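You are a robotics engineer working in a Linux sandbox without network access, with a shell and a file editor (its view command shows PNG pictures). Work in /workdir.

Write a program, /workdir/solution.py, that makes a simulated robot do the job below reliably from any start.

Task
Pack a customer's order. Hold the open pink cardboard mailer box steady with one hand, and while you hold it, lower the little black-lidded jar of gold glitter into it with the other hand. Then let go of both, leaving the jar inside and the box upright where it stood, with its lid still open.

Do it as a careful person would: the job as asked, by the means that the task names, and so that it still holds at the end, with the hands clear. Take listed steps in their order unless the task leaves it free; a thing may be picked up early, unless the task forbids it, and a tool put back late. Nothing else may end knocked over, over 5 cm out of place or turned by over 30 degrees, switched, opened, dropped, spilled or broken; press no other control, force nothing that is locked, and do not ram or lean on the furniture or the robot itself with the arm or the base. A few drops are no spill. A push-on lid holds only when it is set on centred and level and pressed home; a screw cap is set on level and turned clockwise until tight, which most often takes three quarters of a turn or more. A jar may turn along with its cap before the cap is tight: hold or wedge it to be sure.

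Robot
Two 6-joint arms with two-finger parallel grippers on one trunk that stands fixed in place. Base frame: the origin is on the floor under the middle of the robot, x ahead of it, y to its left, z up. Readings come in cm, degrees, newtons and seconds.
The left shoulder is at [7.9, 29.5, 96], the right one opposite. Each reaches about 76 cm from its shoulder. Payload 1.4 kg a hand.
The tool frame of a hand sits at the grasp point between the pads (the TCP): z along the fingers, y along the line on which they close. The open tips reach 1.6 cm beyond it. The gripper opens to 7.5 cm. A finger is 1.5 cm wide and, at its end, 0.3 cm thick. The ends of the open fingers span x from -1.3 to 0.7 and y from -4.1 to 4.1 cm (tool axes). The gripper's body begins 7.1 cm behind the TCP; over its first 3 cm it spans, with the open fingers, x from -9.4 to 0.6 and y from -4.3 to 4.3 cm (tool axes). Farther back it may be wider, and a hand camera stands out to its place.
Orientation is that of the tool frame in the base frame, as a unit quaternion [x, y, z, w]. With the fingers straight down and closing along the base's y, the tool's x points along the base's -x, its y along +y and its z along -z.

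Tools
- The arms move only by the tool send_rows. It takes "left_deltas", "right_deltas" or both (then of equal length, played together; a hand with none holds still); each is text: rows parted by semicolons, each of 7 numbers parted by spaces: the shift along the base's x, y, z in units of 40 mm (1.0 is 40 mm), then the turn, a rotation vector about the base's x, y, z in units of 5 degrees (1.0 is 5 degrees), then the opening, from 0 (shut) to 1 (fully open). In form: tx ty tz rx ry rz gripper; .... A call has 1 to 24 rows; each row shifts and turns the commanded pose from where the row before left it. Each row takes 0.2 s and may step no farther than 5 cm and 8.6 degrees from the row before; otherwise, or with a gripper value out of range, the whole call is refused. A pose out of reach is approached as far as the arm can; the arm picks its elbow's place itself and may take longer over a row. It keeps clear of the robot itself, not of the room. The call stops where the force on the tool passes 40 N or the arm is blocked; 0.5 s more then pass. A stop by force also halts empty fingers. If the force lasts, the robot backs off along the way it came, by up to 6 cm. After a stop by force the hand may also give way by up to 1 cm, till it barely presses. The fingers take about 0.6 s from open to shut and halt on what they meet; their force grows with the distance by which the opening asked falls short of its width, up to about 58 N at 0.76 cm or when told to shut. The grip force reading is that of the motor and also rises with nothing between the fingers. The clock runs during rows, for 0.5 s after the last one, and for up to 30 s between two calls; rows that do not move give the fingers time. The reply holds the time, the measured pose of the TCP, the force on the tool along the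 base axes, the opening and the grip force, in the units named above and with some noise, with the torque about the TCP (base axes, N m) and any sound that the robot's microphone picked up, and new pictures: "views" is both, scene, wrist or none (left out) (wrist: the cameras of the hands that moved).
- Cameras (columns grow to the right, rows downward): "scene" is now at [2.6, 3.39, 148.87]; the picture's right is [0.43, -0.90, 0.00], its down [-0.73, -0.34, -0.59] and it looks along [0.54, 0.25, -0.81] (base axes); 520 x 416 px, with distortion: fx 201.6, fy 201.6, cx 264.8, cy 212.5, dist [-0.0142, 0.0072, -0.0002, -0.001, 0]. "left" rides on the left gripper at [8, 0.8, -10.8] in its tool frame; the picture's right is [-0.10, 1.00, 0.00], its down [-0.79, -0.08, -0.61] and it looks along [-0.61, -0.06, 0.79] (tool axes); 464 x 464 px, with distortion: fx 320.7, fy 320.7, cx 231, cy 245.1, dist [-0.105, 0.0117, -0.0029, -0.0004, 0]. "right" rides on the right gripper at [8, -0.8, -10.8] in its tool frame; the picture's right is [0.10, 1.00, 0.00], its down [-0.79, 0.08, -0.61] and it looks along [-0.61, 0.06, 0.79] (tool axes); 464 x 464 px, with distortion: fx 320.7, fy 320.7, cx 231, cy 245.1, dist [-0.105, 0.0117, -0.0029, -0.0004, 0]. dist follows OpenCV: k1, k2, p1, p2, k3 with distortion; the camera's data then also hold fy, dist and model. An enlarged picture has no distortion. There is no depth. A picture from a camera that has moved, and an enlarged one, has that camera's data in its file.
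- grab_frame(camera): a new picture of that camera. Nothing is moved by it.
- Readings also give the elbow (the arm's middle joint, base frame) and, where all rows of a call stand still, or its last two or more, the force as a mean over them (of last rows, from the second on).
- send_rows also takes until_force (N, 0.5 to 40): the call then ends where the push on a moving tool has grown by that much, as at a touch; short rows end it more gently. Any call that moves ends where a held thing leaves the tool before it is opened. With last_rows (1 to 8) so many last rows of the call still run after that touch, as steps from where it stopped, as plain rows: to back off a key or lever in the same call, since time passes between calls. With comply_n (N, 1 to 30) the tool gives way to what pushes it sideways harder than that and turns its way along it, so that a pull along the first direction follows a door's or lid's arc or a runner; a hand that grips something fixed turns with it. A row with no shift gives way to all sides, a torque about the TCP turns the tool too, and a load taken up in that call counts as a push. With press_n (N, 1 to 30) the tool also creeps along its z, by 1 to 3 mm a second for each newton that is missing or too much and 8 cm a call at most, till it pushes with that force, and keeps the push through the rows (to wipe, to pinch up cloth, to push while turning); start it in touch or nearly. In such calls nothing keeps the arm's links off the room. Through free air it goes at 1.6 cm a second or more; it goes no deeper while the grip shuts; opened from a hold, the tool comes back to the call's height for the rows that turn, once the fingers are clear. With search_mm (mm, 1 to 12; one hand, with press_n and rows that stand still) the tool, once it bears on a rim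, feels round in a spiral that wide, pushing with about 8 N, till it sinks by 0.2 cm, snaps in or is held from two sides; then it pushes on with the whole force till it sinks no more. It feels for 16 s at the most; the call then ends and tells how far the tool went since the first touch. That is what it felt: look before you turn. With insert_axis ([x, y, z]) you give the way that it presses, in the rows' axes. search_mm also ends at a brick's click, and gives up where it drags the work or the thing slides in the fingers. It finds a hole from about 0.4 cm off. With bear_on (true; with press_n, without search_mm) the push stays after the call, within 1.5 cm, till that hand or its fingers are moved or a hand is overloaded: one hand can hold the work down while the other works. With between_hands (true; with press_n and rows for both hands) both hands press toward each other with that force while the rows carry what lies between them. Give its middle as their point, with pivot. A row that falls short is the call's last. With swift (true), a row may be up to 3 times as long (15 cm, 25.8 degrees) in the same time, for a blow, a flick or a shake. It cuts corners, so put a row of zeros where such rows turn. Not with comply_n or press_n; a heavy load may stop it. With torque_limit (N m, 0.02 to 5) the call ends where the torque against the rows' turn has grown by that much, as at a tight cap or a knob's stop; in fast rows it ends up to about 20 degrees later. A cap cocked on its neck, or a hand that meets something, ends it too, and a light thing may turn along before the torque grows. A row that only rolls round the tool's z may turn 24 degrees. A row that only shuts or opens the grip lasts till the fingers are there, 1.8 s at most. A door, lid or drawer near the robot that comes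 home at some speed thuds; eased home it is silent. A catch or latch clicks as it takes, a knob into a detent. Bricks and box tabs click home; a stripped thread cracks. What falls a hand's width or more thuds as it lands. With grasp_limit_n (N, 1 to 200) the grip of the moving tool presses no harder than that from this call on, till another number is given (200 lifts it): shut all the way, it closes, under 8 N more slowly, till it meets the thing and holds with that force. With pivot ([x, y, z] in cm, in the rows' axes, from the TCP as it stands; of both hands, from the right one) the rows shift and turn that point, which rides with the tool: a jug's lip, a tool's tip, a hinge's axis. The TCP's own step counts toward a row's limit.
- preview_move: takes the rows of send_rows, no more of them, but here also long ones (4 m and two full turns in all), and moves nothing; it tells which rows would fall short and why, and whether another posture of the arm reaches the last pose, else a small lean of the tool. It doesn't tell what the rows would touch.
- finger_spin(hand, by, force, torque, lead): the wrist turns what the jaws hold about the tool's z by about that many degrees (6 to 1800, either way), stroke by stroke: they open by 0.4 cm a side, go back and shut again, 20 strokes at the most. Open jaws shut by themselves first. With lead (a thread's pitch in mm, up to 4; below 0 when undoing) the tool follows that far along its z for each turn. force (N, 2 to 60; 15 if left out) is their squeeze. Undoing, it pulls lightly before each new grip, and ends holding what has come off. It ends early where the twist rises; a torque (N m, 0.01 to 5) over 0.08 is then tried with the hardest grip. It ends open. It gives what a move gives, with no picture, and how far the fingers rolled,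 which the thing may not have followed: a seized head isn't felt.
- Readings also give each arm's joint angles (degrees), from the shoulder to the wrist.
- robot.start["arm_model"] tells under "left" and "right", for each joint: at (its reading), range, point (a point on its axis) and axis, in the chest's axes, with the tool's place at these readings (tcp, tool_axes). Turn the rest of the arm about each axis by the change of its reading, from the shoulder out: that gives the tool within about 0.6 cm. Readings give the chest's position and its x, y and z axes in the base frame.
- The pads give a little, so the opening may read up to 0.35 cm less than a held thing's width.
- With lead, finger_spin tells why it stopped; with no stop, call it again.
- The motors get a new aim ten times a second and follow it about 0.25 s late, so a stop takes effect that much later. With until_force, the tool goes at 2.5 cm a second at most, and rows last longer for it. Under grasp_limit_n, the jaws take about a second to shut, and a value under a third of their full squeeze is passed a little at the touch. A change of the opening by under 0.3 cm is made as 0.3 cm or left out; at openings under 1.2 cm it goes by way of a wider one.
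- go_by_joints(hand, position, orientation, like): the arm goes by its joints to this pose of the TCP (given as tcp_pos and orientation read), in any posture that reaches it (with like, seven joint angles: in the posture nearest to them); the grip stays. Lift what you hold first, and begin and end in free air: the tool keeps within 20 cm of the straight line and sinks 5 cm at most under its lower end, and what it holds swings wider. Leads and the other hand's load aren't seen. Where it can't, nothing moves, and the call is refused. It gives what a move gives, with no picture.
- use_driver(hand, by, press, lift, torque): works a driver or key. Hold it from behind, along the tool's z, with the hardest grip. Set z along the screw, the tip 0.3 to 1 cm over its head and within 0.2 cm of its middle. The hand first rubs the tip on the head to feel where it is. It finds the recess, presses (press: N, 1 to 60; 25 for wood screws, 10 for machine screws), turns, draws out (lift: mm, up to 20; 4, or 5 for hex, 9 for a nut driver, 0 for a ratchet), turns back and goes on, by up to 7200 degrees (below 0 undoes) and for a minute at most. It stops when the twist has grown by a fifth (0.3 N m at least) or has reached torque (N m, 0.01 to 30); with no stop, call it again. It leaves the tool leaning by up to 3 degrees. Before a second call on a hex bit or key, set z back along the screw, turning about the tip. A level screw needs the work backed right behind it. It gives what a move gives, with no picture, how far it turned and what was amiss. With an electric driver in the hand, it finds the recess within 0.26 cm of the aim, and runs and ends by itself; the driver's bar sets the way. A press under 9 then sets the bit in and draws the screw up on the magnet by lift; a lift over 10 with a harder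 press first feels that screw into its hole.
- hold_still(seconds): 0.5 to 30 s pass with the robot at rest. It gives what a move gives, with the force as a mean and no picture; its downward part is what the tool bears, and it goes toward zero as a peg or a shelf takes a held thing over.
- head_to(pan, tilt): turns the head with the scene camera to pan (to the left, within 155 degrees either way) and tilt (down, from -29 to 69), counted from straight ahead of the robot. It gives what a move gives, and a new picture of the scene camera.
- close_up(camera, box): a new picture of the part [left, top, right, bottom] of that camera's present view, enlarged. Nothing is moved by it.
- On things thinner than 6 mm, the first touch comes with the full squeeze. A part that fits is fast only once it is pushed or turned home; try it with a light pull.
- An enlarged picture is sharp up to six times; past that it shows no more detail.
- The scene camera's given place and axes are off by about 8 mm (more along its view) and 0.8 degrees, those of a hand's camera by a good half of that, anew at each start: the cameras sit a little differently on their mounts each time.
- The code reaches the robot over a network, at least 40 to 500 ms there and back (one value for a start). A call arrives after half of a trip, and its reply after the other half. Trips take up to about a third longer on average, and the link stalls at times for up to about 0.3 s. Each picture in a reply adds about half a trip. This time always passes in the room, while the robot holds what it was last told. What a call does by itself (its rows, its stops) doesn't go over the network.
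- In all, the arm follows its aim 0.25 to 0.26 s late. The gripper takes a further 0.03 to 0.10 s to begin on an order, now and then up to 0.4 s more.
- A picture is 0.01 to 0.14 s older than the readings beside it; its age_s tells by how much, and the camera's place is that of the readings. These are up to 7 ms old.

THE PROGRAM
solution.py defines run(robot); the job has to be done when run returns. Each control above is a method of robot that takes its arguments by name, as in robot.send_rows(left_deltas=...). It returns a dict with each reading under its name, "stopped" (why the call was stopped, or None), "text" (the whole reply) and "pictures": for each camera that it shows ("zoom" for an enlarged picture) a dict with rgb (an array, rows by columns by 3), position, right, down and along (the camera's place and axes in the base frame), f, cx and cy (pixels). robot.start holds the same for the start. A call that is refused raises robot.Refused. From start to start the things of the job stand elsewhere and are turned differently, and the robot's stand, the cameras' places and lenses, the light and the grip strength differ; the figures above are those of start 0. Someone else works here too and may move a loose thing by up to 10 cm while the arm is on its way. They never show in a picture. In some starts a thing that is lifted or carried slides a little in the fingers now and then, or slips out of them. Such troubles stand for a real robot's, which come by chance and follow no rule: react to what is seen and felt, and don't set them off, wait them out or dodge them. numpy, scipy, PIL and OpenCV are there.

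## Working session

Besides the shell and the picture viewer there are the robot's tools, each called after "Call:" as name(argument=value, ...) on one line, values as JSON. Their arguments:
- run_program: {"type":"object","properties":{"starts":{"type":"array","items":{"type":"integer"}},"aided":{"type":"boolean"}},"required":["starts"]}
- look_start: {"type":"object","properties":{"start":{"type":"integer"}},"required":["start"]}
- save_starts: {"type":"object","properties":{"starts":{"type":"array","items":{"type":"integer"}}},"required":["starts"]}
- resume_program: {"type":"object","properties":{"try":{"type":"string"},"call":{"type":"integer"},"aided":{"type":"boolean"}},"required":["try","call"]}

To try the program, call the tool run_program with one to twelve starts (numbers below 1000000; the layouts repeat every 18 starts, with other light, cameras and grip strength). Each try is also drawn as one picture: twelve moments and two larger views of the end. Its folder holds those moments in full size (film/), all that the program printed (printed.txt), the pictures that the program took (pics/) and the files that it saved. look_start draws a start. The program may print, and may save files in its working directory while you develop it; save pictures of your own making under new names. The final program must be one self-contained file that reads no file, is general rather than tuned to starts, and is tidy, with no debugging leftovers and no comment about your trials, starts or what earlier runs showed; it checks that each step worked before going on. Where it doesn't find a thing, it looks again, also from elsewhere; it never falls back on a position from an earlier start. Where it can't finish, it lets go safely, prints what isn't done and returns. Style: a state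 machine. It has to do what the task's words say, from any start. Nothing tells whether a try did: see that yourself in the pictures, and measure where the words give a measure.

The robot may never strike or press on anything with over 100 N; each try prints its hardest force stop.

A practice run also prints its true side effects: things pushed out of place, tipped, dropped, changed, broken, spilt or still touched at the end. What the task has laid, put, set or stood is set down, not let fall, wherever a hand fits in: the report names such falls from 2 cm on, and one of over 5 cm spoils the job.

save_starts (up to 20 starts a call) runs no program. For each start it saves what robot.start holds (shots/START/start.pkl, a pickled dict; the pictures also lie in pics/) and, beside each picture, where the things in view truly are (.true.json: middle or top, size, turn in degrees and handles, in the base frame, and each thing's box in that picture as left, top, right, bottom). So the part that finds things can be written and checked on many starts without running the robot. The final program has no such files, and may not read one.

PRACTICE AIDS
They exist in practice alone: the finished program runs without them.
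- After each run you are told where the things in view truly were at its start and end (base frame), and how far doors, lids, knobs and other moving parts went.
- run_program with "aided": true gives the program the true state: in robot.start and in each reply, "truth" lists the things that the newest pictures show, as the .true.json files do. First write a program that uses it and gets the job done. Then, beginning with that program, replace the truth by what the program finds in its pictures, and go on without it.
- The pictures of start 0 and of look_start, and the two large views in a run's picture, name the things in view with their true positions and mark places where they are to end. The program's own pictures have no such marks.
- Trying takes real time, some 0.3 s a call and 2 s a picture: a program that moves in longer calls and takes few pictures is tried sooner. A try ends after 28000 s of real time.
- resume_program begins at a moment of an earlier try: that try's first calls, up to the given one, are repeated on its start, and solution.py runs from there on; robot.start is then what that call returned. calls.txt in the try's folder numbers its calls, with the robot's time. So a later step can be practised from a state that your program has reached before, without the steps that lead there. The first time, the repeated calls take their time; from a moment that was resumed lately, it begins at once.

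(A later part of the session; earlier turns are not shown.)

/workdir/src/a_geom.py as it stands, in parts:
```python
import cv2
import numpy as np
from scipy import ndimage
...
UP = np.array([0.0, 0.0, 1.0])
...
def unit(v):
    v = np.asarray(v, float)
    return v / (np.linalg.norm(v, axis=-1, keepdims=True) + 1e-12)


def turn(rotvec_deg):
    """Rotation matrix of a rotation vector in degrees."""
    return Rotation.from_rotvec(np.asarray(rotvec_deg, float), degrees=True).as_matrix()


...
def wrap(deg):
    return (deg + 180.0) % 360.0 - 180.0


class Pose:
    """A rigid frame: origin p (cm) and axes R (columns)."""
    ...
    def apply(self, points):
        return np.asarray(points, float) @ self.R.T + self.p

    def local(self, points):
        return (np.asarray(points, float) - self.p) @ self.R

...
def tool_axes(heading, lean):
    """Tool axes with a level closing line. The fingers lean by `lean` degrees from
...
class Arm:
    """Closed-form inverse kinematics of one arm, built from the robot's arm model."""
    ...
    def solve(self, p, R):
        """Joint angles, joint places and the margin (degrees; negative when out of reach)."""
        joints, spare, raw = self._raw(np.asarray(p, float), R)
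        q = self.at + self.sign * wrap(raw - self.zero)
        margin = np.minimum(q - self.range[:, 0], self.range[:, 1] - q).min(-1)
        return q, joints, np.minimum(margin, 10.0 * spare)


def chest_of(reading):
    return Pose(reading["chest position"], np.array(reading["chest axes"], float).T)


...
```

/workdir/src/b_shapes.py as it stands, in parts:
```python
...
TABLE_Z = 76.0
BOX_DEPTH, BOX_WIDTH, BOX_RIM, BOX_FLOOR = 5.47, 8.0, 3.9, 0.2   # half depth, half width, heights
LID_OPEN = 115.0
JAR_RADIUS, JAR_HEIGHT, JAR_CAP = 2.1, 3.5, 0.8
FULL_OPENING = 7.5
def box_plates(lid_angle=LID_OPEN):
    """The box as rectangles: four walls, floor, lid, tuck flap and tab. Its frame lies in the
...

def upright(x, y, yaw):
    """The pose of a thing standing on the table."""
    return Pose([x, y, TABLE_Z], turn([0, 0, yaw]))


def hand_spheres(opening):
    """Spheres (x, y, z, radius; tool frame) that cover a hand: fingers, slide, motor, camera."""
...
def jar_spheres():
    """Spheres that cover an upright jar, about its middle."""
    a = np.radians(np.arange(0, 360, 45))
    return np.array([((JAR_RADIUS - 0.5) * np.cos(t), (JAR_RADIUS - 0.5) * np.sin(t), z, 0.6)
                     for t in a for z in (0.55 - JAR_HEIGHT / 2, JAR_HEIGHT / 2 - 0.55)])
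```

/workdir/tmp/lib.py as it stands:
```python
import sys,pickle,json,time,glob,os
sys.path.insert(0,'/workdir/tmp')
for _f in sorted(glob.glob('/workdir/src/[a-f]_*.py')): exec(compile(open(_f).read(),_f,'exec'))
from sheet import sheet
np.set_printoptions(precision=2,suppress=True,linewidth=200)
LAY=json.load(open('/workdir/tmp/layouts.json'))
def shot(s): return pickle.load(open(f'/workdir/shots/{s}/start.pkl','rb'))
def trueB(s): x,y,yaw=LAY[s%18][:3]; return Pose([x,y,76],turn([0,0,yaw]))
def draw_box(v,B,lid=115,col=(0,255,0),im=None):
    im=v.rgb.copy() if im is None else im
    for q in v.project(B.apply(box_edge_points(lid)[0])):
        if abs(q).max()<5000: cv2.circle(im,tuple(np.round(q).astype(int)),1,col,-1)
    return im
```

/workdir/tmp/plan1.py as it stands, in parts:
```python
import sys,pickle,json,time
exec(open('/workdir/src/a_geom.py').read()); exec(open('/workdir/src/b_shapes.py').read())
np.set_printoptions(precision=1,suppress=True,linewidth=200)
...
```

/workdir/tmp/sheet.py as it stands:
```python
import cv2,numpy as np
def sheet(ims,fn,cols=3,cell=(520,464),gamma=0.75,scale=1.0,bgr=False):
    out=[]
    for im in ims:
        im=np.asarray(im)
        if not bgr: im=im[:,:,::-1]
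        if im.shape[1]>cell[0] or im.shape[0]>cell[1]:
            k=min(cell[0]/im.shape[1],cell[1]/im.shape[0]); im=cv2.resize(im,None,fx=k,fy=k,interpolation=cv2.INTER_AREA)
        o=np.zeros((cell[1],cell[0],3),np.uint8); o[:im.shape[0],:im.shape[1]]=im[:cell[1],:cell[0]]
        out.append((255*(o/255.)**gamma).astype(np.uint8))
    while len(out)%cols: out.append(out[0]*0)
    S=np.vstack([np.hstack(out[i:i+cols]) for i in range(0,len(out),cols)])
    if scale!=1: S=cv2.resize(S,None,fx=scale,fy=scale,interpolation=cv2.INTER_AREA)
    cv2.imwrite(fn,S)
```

View /workdir/tmp/a.png

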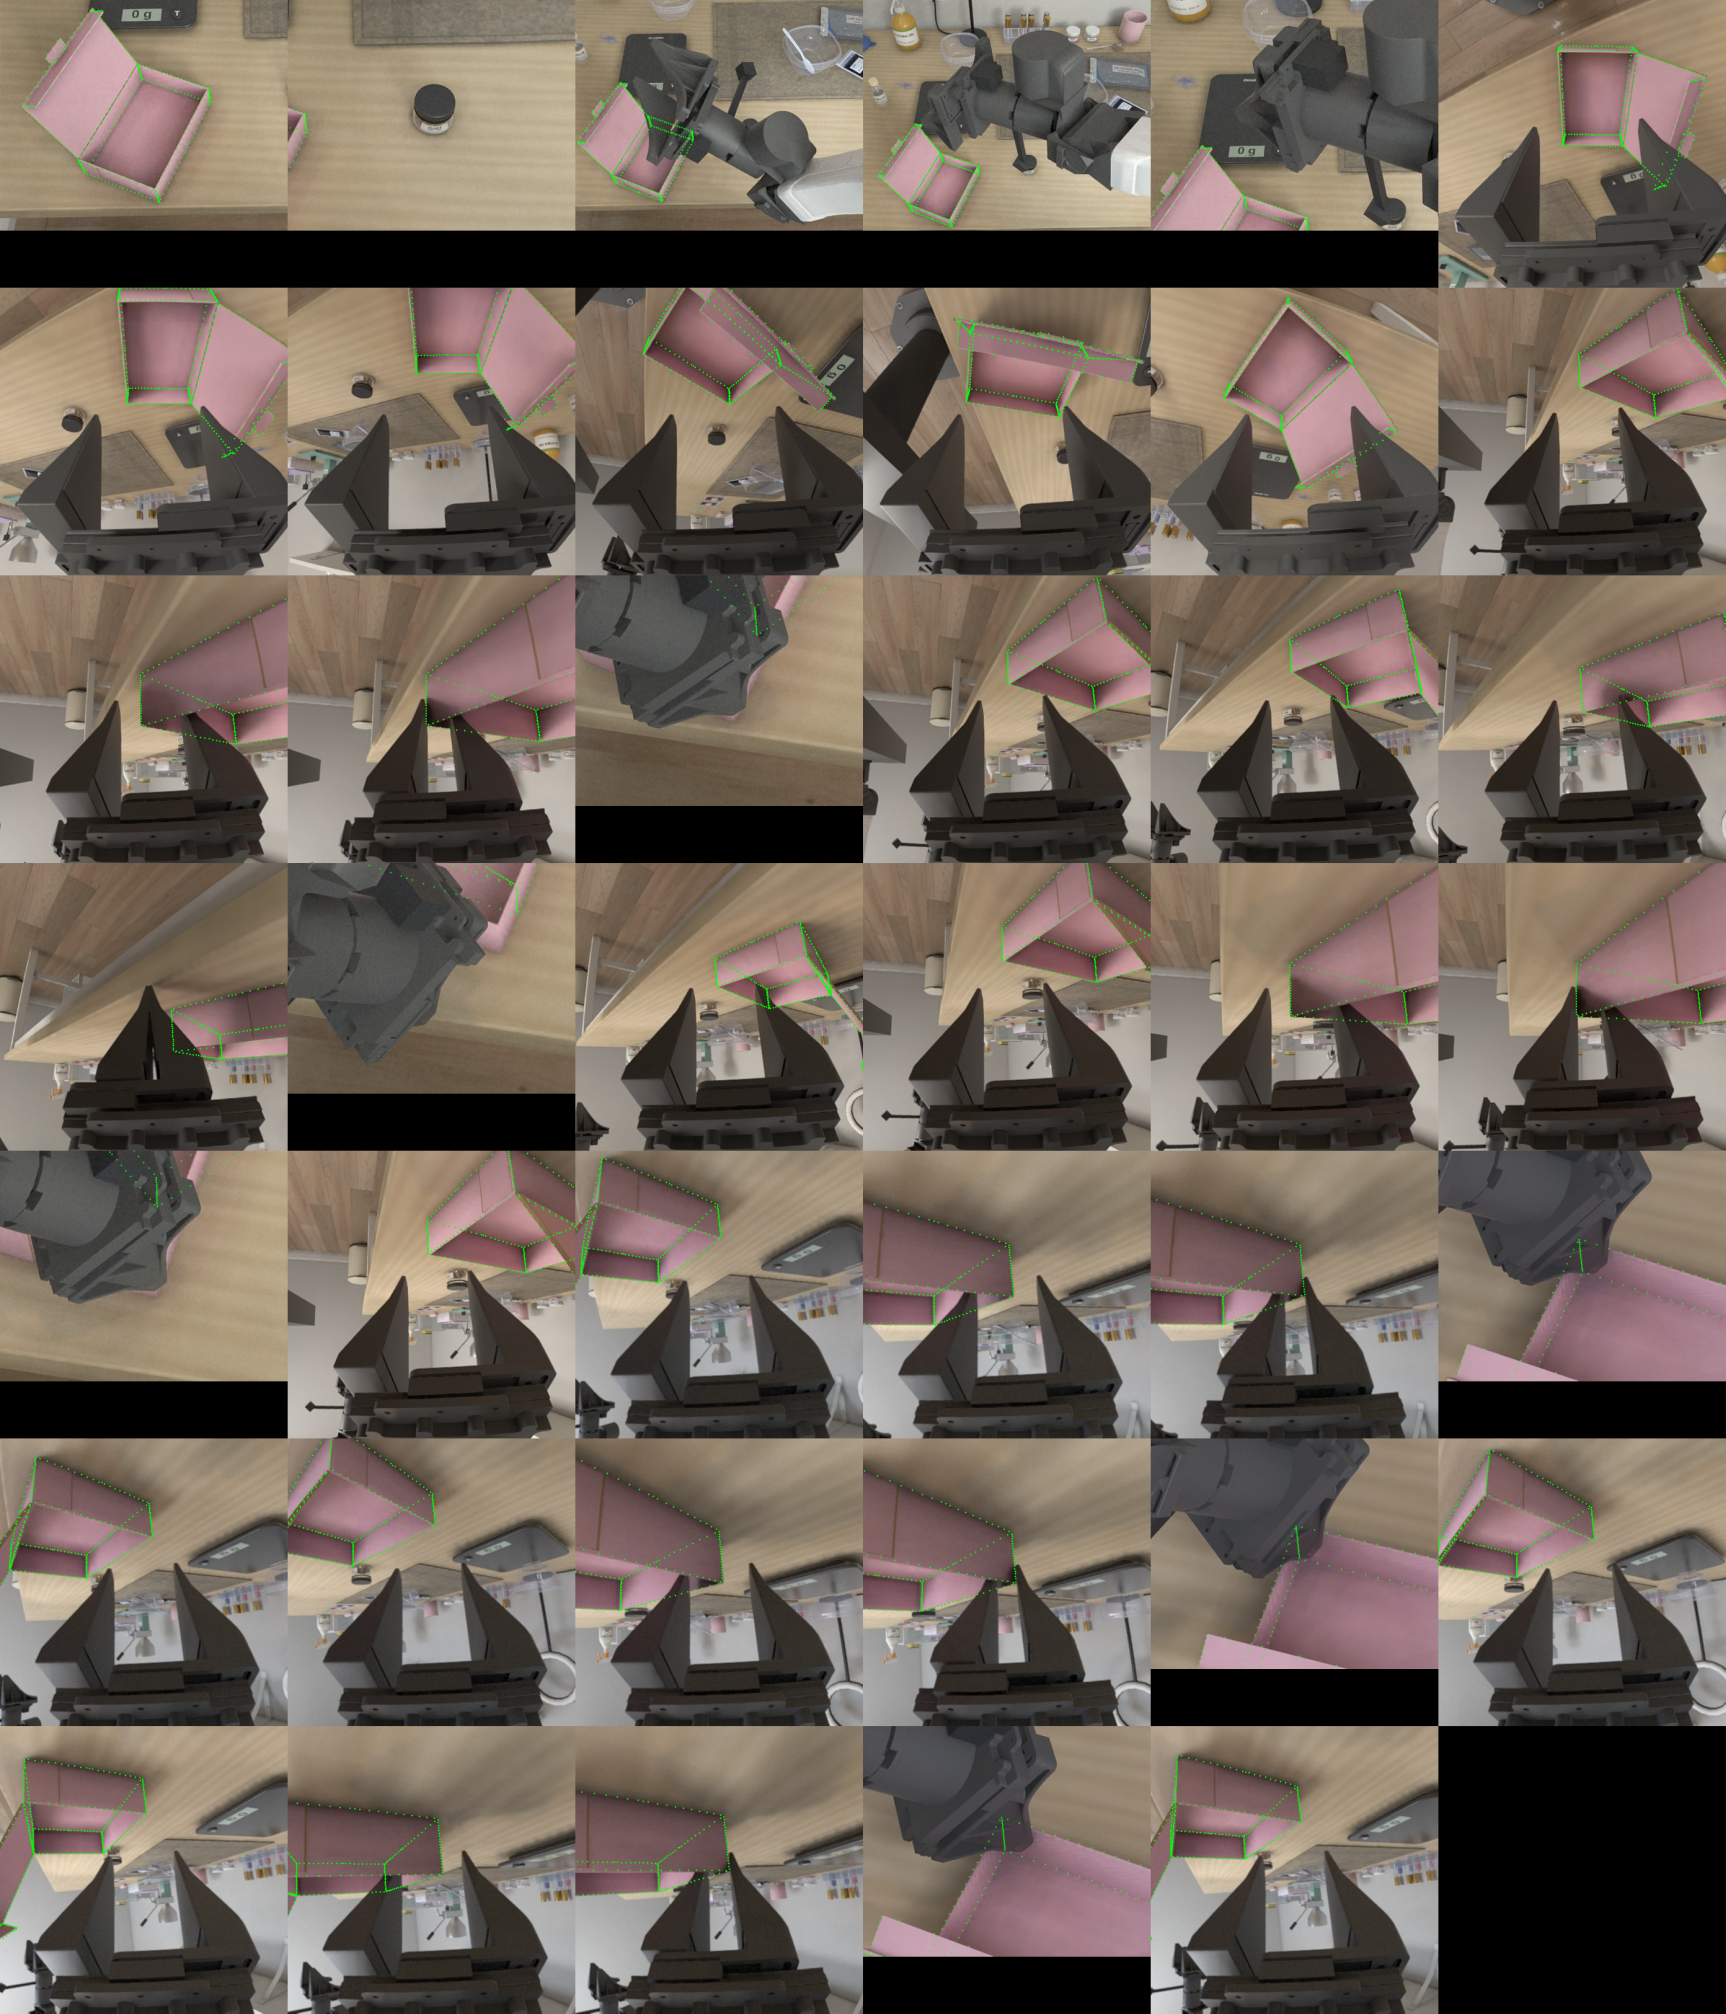

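```bash
cd /workdir && cat > src/d_plan.py <<'EOF'


# ---------------------------------------------------------------- planning
# A stance is (x, y, z, heading, lean) of a tool; arrays of stances are checked all at once.

HOLD_HEIGHT, HOLD_OPENING, HOLD_HOVER = 3.5, 5.0, 4.0
GRIP_HEIGHT, GRIP_OPENING, RELEASE_OPENING, CARRY_LIFT = 2.5, 7.5, 5.6, 5.6
LEANS, HEADINGS = np.arange(-30, 56, 5), np.arange(-180, 180, 10)
BODY_RADIUS = 13.0

Body = namedtuple("Body", "centres radii margin")
Plan = namedtuple("Plan", "cost hold pick place")


def stance_pose(stance):
    return Pose(stance[:3], tool_axes(stance[3], stance[4]))


def stance_of(pose):
    y, z = pose.R[:, 1], pose.R[:, 2]
    heading = np.arctan2(-y[0], y[1])
    lean = np.arctan2(z[0] * np.cos(heading) + z[1] * np.sin(heading), -z[2])
    return np.array([*pose.p, *np.degrees([heading, lean])])


def withdrawn(stances, up, back=0.0):
    """Stances moved upward, and backward along the fingers."""
    stances = np.array(stances, float)
    stances[..., :3] += up * UP - back * tool_axes(stances[..., 3], stances[..., 4])[..., 2]
    return stances


def combinations(*values):
    return np.stack(np.meshgrid(*values, indexing="ij"), -1).reshape(-1, len(values)).astype(float)


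def risk(gap):
    return np.exp(-np.maximum(gap, -20.0) / 0.6)


class Limb:
    """An arm with its hand, and how far the hand truly is from where it is read."""

    def __init__(self, arm):
        self.arm, self.shift, self.twist = arm, np.zeros(3), np.eye(3)

    def body(self, stances, opening, with_jar=False):
        stances = np.atleast_2d(stances)
        p, R = stances[:, :3], tool_axes(stances[:, 3], stances[:, 4])
        _, joints, margin = self.arm.solve(p - self.shift, R @ self.twist.T)
        shoulder, elbow, pitch_joint, wrist = (joints + self.shift).transpose(1, 0, 2)
        motor = np.cross(unit(wrist - pitch_joint), np.cross(UP, unit((wrist - shoulder) * [1, 1, 0])))
        links = [wrist + 4.5 * motor, pitch_joint + 2 * motor]
        links += [pitch_joint + share * (elbow - pitch_joint) for share in (0.15, 0.35, 0.55, 0.75)]
        hand = hand_spheres(opening)
        centres = [p[:, None] + hand[:, :3] @ R.transpose(0, 2, 1), np.stack(links, 1)]
        radii = [hand[:, 3] + np.minimum(0.025 * np.linalg.norm(hand[:, :3], axis=1), 0.4),
                 [4.2, 4.8, 4.2, 4.2, 4.5, 5.0]]
        if with_jar:
            centres.append(p[:, None] + jar_spheres()[:, :3] - GRIP_HEIGHT * UP)
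            radii.append(jar_spheres()[:, 3])
        return Body(np.concatenate(centres, 1).astype(np.float32), np.concatenate(radii).astype(np.float32), margin)


def gap_between(centres, radii, other):
    """The least gap between each set of spheres and one other body."""
    origin = other.centres[0, 0]
    a, b = (centres - origin).reshape(-1, 3), other.centres[0] - origin
    distance = np.sqrt(np.maximum((a * a).sum(1)[:, None] + (b * b).sum(1) - 2 * a @ b.T, 0))
    return ((distance - other.radii).min(1).reshape(-1, len(radii)) - radii).min(1)


class World:
    """Where the box and the jar's foot are."""

    def __init__(self, box, lid_angle, jar):
        self.box, self.lid_angle, self.jar = box, lid_angle, jar

    @property
    def table(self):
        return self.box.p[2]

    def gap_to_box(self, body):
        least = np.inf
        for plate in self.box.apply(np.delete(box_plates(self.lid_angle), FLOOR_PLATE, 0)).astype(np.float32):
            sides = plate[[1, 3]] - plate[0]
            axes = unit([*sides, np.cross(*sides)]).astype(np.float32)
            half = np.float32([*np.linalg.norm(sides, axis=1) / 2, 0.1])
            beyond = np.maximum(np.abs((body.centres - plate.mean(0)) @ axes.T) - half, 0)
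            least = np.minimum(least, np.einsum("knj,knj->kn", beyond, beyond))
        return (np.sqrt(least) - body.radii).min(1)

    def gap_to_jar(self, body):
        offset = body.centres - self.jar
        return (np.hypot(np.maximum(np.hypot(offset[..., 0], offset[..., 1]) - JAR_RADIUS, 0),
                         np.maximum(offset[..., 2] - JAR_HEIGHT, 0)) - body.radii).min(1)

    def gap(self, body, other=None, mind_jar=True):
        """The room (cm) that each stance of a body has to things, to the robot and to its joint limits."""
        bulky = body.radii > 1.2
        gaps = [self.gap_to_box(body), body.margin / 3,
                (body.centres[:, bulky, 2] - body.radii[bulky]).min(1) - self.table,
                (np.hypot(body.centres[..., 0], body.centres[..., 1]) - body.radii).min(1) - BODY_RADIUS]
        if mind_jar:
            gaps.append(self.gap_to_jar(body))
        if other is not None:
            gaps.append(gap_between(body.centres, body.radii, other) / 1.5)
        return np.min(gaps, 0)

    def holds_jar(self, foot):
        """Whether a jar with this foot is inside the box."""
        x, y, z = self.box.local(foot)
        return abs(x) < BOX_DEPTH - 1.2 and abs(y) < BOX_WIDTH - 1.2 and z < 1.5


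def ranked(world, limb, stances, extra, opening, approach, **options):
    """Those stances that are free all along their approach (pairs of up and back), and their
    costs; cheapest first."""
    gap = limb.arm.solve(stances[:, :3] - limb.shift, tool_axes(stances[:, 3], stances[:, 4]) @ limb.twist.T)[2] / 3
    with_jar = options.pop("with_jar", False)
    for up, back in approach:
        free = gap > 0.15
        stances, extra = stances[free], extra[free]
        body = limb.body(withdrawn(stances, up, back), opening, with_jar)
        gap = np.minimum(gap[free], world.gap(body, **options))
    cost = np.where(gap > 0.15, risk(gap) + extra + 0.02 * (stances[:, 4] / 40) ** 2, np.inf)
    order = np.argsort(cost)[:np.isfinite(cost).sum()]
    return stances[order], cost[order]


def box_holds(world, limb):
    """Ways to pinch the box: by the front wall, by a side wall or across a front corner."""
    spots = [(BOX_DEPTH - 0.08, y, 90, 0.0) for y in np.linspace(-6, 6, 9)]
    spots += [(x, side * (BOX_WIDTH - 0.08), 0, 0.0) for x in np.linspace(-3.6, 3.6, 7) for side in (-1, 1)]
    spots += [(BOX_DEPTH - 0.55, side * (BOX_WIDTH - 0.55), skew - 45 * side, 0.12 + 0.15 * (skew / 15) ** 2)
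              for side in (-1, 1) for skew in (-15, -8, 0, 8, 15)]
    rows = np.array([(*world.box.apply([x, y, HOLD_HEIGHT]), wrap(world.box.yaw + heading + flip), lean, extra)
                     for x, y, heading, extra in spots for flip in (0, 180) for lean in LEANS])
    corner = rows[:, 5] > 0
    rows[corner, :3] -= 0.3 * tool_axes(rows[corner, 3], 90)[..., 2]
    return ranked(world, limb, rows[:, :5], rows[:, 5], HOLD_OPENING, [(0, 0), (2, 0), (HOLD_HOVER, 0), (HOLD_HOVER, 4)])


def jar_picks(world, limb, other=None):
    rows = combinations(HEADINGS, LEANS)
    stances = np.column_stack([np.tile(world.jar + GRIP_HEIGHT * UP, (len(rows), 1)), rows])
    return ranked(world, limb, stances, np.zeros(len(rows)), GRIP_OPENING, [(0, 0), (CARRY_LIFT, 0), (CARRY_LIFT, 4)],
                  other=other, mind_jar=False)


def jar_places(world, limb, lean_costs):
    """Ways to set the jar down in the box, with a lean that it can also be picked with."""
    rows = combinations([-2, -1, 0, 1, 2], [-4.6, -3.8, -2.8, -1.5, 0, 1.5, 2.8, 3.8, 4.6],
                        [BOX_FLOOR + GRIP_HEIGHT], HEADINGS, list(lean_costs))
    rows[:, :3] = world.box.apply(rows[:, :3])
    extra = np.array([lean_costs[lean] for lean in rows[:, 4]])
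    return ranked(world, limb, rows, extra, RELEASE_OPENING, [(0, 0), (CARRY_LIFT / 2, 0), (CARRY_LIFT, 0)],
                  with_jar=True, mind_jar=False)


def plan_job(world, holder, packer, hold=None, bound=3.0):
    """The hold, pick and place that leave the most room, or None. A given hold is kept."""
    holds, hold_costs = box_holds(world, holder) if hold is None else ([hold], [0.0])
    picks, pick_costs = jar_picks(world, packer, None if hold is None else holder.body(hold, 1.0))
    if not len(holds) or not len(picks):
        return None
    lean_costs = {lean: pick_costs[picks[:, 4] == lean].min() for lean in np.unique(picks[:, 4])}
    places, place_costs = jar_places(world, packer, lean_costs)
    low, high = (packer.body(withdrawn(places, up), RELEASE_OPENING, True) for up in (0, CARRY_LIFT))
    picking = packer.body(picks, GRIP_OPENING)
    best = None
    for hold, hold_cost in zip(holds, hold_costs):
        held = holder.body(hold, 1.0)
        index = np.flatnonzero(hold_cost + place_costs < bound)
        gap = np.full(len(index), np.inf)
        for body, stride in ((low, 12), (low, 3), (low, 1), (high, 1)):
            gap = np.minimum(gap, gap_between(body.centres[index, ::stride], body.radii[::stride], held) / 1.5)
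            cost = hold_cost + place_costs[index] + risk(gap)
            index, gap, cost = index[cost < bound], gap[cost < bound], cost[cost < bound]
        if len(index):
            place = places[index[cost.argmin()]]
            same = np.flatnonzero(picks[:, 4] == place[4])
            worse = (pick_costs[same] - lean_costs[place[4]] + 0.02 * np.abs(wrap(picks[same, 3] - place[3])) / 90
                     + risk(gap_between(picking.centres[same], picking.radii, held) / 1.5))
            if cost.min() + worse.min() < bound:
                best = Plan(cost.min() + worse.min(), hold, picks[same[worse.argmin()]], place)
                bound = best.cost
    return best


def plan_route(world, limb, start, goal, opening, other, with_jar=False):
    """Stances that lead from start to goal with room to spare, and the least gap on the way.
    With the jar in hand, the lean stays as it is."""
    random = np.random.default_rng(0)
    weights = np.array([1, 1, 1, 0.2, 0.2])
    share = np.linspace(0, 1, 9)[1:, None]

    def judge(corners):
        steps = np.diff(corners, axis=1)
        stances = (corners[:, :-1, None] + share * steps[:, :, None]).reshape(-1, 5)
        gap = world.gap(limb.body(stances, opening, with_jar), other, not with_jar).reshape(len(corners), 3, -1)
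        length = np.linalg.norm(steps * weights, axis=2)
        height = (stances[:, 2] - world.table).reshape(gap.shape)
        comfort = 0.03 * np.abs(height - 9) if with_jar else np.exp((8 - height) / 4)
        cost = ((1 + comfort + 10 * np.exp(-np.maximum(gap, -30) / 1.2)).mean(2) * length).sum(1)
        return cost + 100 * risk(gap.min((1, 2))), gap.min((1, 2)), stances.reshape(len(corners), -1, 5)

    ends = [np.r_[goal[:3], start[3] + wrap(goal[3] - start[3]) + extra, goal[4]] for extra in (0, -360, 360)]
    corners = np.array([np.linspace(start, end, 4) for end in ends])
    cost, gap, routes = judge(corners)
    for spread in (8, 12, 6, 3, 8, 2):
        if gap[cost.argmin()] > 2.5:
            break
        noise = random.normal(size=(48, 4, 5)) + random.normal(size=(48, 1, 5))
        noise *= 0.7 * spread * np.array([0, 1, 1, 0])[:, None] * [1, 1, 0.6, 3, 0 if with_jar else 2]
        noise[0] = 0
        corners = corners[cost.argmin()] + noise
        cost, gap, routes = judge(corners)
    return routes[cost.argmin()], gap[cost.argmin()]


def viewpoint(world, limb, stance, opening, other):
    """A roomy stance behind and above another, from which the hand's camera sees it."""
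    offsets = combinations([3, 6, 9], [4, 8, 12], [0, -8, 8])
    stances = np.array([withdrawn(stance + [0, 0, 0, 0, tilt], up, back) for up, back, tilt in offsets])
    gap = world.gap(limb.body(stances, opening), other)
    return stances[np.argmax(np.minimum(gap, 4.0) - 0.03 * np.abs(offsets - [3, 8, 0]).sum(1))]
EOF
python3 - <<'EOF'
import re
p='/workdir/src/a_geom.py'; s=open(p).read()
s=s.replace("import cv2\n","from collections import namedtuple\nfrom enum import Enum, auto\n\nimport cv2\n",1); open(p,'w').write(s)
p='/workdir/src/b_shapes.py'; s=open(p).read()
s=s.replace("LID_OPEN = 115.0\n","LID_OPEN, FLOOR_PLATE = 115.0, 4\n")
s=s.replace('''"""Spheres that cover an upright jar, about its middle."""''','''"""Spheres that cover an upright jar, from its foot."""''')
s=s.replace("for z in (0.55 - JAR_HEIGHT / 2, JAR_HEIGHT / 2 - 0.55)","for z in (0.55, JAR_HEIGHT - 0.55)")
s=s.replace('''def upright(x, y, yaw):
    """The pose of a thing standing on the table."""
    return Pose([x, y, TABLE_Z], turn([0, 0, yaw]))


''','')
open(p,'w').write(s)
EOF
cat > tmp/p3.py <<'EOF'
exec(open('/workdir/tmp/lib.py').read())
d0=shot(0); L={h:Limb(Arm(d0['arm_model'][h],chest_of(d0))) for h in ('left','right')}
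PARK={'left':np.array([26,44,100,20,10.]),'right':np.array([26,-44,100,-20,10.])}
def describe(W,P,H,K):
    held=H.body(P.hold,1.0); pl=K.body(P.place,RELEASE_OPENING,True)
    g=[W.gap(H.body(P.hold,HOLD_OPENING))[0],W.gap(K.body(P.pick,7.5),held,False)[0],W.gap(pl,None,False)[0],gap_between(pl.centres,pl.radii,held)[0]]
    return 'c%.2f H%s P%s K%s gaps%s'%(P.cost,np.r_[W.box.local(P.hold[:3])[:2],P.hold[3:]].round(1),np.r_[W.box.local(P.place[:3])[:2],P.place[3:]].round(1),P.pick[3],np.array(g).round(1))
def routes(W,P,h,k):
    H,K=L[h],L[k]; parked=K.body(PARK[k],7.5); held=H.body(P.hold,1.)
    v=viewpoint(W,H,withdrawn(P.hold,HOLD_HOVER),HOLD_OPENING,parked); g=[plan_route(W,H,PARK[h],v,HOLD_OPENING,parked)[1],plan_route(W,H,v,withdrawn(P.hold,HOLD_HOVER),HOLD_OPENING,parked)[1]]
    v=viewpoint(W,K,withdrawn(P.place,CARRY_LIFT),7.5,held); v2=viewpoint(W,K,withdrawn(P.pick,2),7.5,held)
    g+=[plan_route(W,K,PARK[k],v,7.5,held)[1],plan_route(W,K,v,v2,7.5,held)[1],plan_route(W,K,withdrawn(P.pick,CARRY_LIFT),withdrawn(P.place,CARRY_LIFT),4.2,held,True)[1]]
    return np.array(g).round(1)
if __name__=='__main__':
  for s in range(18):
    W=World(trueB(s),115,np.r_[LAY[s][3:],76.]); t=time.time()
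    P=plan_job(W,L['left'],L['right']); t1=time.time()-t; t=time.time()
    print(s,P and describe(W,P,L['left'],L['right']),P and routes(W,P,'left','right'),'%.1f %.1f'%(t1,time.time()-t),flush=True)
    t=time.time(); Q=plan_job(W,L['right'],L['left'],bound=P.cost if P else 3)
    if Q: print('   swapped',describe(W,Q,L['right'],L['left']),routes(W,Q,'right','left'),'%.1f'%(time.time()-t))
EOF
python3 tmp/p3.py
```

```text
0 c0.26 H[ 1.2 -7.9  8.  25. ] P[ -0.    4.6 100.   35. ] K100.0 gaps[2.2 4.8 1.1 3.2] [5.9 3.  4.1 4.  2.2] 1.1 0.5
1 c0.31 H[ -1.2  -7.9 -35.   35. ] P[-0.   3.8 50.  40. ] K100.0 gaps[2.2 3.4 1.  3.3] [6.  2.8 4.5 3.8 2.6] 1.0 0.3
2 c0.77 H[  4.7  -7.7 -68.   55. ] P[ 2.   2.8 60.  20. ] K60.0 gaps[0.6 6.7 1.2 3.1] [5.2 2.8 4.2 4.4 1.8] 1.9 0.5
3 c0.83 H[  4.7   7.6 -86.   45. ] P[ 0.  -4.6 30.  30. ] K30.0 gaps[0.7 6.  1.1 3.1] [0.6 1.9 4.  4.6 2. ] 0.4 1.1
4 c0.46 H[ -2.4   7.9  21.  -20. ] P[  0.   -4.6 110.   40. ] K90.0 gaps[1.  3.5 0.9 4.5] [3.2 2.5 1.1 3.  1.2] 0.3 1.3
5 c0.31 H[ 1.2 -7.9 -9.  20. ] P[ 0.   3.8 80.  45. ] K90.0 gaps[2.2 2.1 1.  4. ] [5.8 2.5 4.2 3.9 2.7] 0.7 0.8
6 c0.34 H[  1.2  -7.9 -24.   20. ] P[ 0.   3.8 60.  45. ] K60.0 gaps[2.2 2.2 0.9 3.8] [5.9 2.5 4.6 4.4 2.7] 0.5 0.6
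7 c0.58 H[  4.7   7.7 -55.   35. ] P[ 0.  -3.8 80.  45. ] K80.0 gaps[1.2 2.2 1.  3.2] [4.3 2.6 4.3 4.7 1.1] 0.1 0.5
8 c0.49 H[ -2.4   7.9  26.  -20. ] P[ -0.   -3.8 110.   40. ] K90.0 gaps[1.  3.5 0.8 4.2] [2.8 2.5 0.4 2.1 2.2] 0.4 1.7
9 c0.45 H[  5.4   4.5 -99.   50. ] P[-0.  -4.6 80.  35. ] K80.0 gaps[1.  4.8 1.1 2.6] [5.7 3.2 4.2 4.8 2.4] 1.6 0.5
10 c0.84 H[  4.7   7.6 -98.   45. ] P[ 0.  -4.6 20.  35. ] K20.0 gaps[0.7 4.1 1.1 3.6] [0.5 1.9 3.8 4.  2.3] 0.9 1.1
11 c0.80 H[ 1.2 -7.9 40.  50. ] P[-1.   2.8 70.  40. ] K70.0 gaps[1.5 3.5 0.6 1.4] [6.3 3.2 3.  3.1 1. ] 0.8 0.4
12 c0.42 H[ -2.4   7.9   6.  -20. ] P[ 0.  -4.6 90.  30. ] K110.0 gaps[1.  3.2 1.  3.3] [3.8 2.5 3.9 4.1 2.4] 1.4 0.8
13 c0.25 H[ 1.2 -7.9 -9.  20. ] P[ 0.   4.6 80.  35. ] K80.0 gaps[2.2 4.8 1.1 3.2] [5.8 2.5 4.4 4.3 2.4] 0.6 0.8
14 c0.45 H[ 1.2 -7.9  6.  20. ] P[-0.   3.8 80.  45. ] K80.0 gaps[2.2 2.2 0.7 3.1] [5.9 2.5 3.9 4.8 1.2] 0.4 0.8
15 c0.78 H[  4.7  -7.7 -55.   55. ] P[ 1.   2.8 70.  30. ] K70.0 gaps[0.6 5.  1.2 3. ] [4.6 2.8 4.4 4.5 1.8] 1.1 0.5
16 c0.53 H[  4.7   7.7 -78.   40. ] P[ 0.  -4.6 60.  30. ] K60.0 gaps[1.1 6.  1.1 2.5] [4.6 2.6 4.6 4.8 1.7] 0.7 0.4
17 c0.50 H[  4.7   7.7 -65.   40. ] P[-0.  -4.6 70.  35. ] K70.0 gaps[1.1 4.8 1.1 3.3] [3.2 2.6 4.3 5.1 2.3] 0.4 0.4
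```

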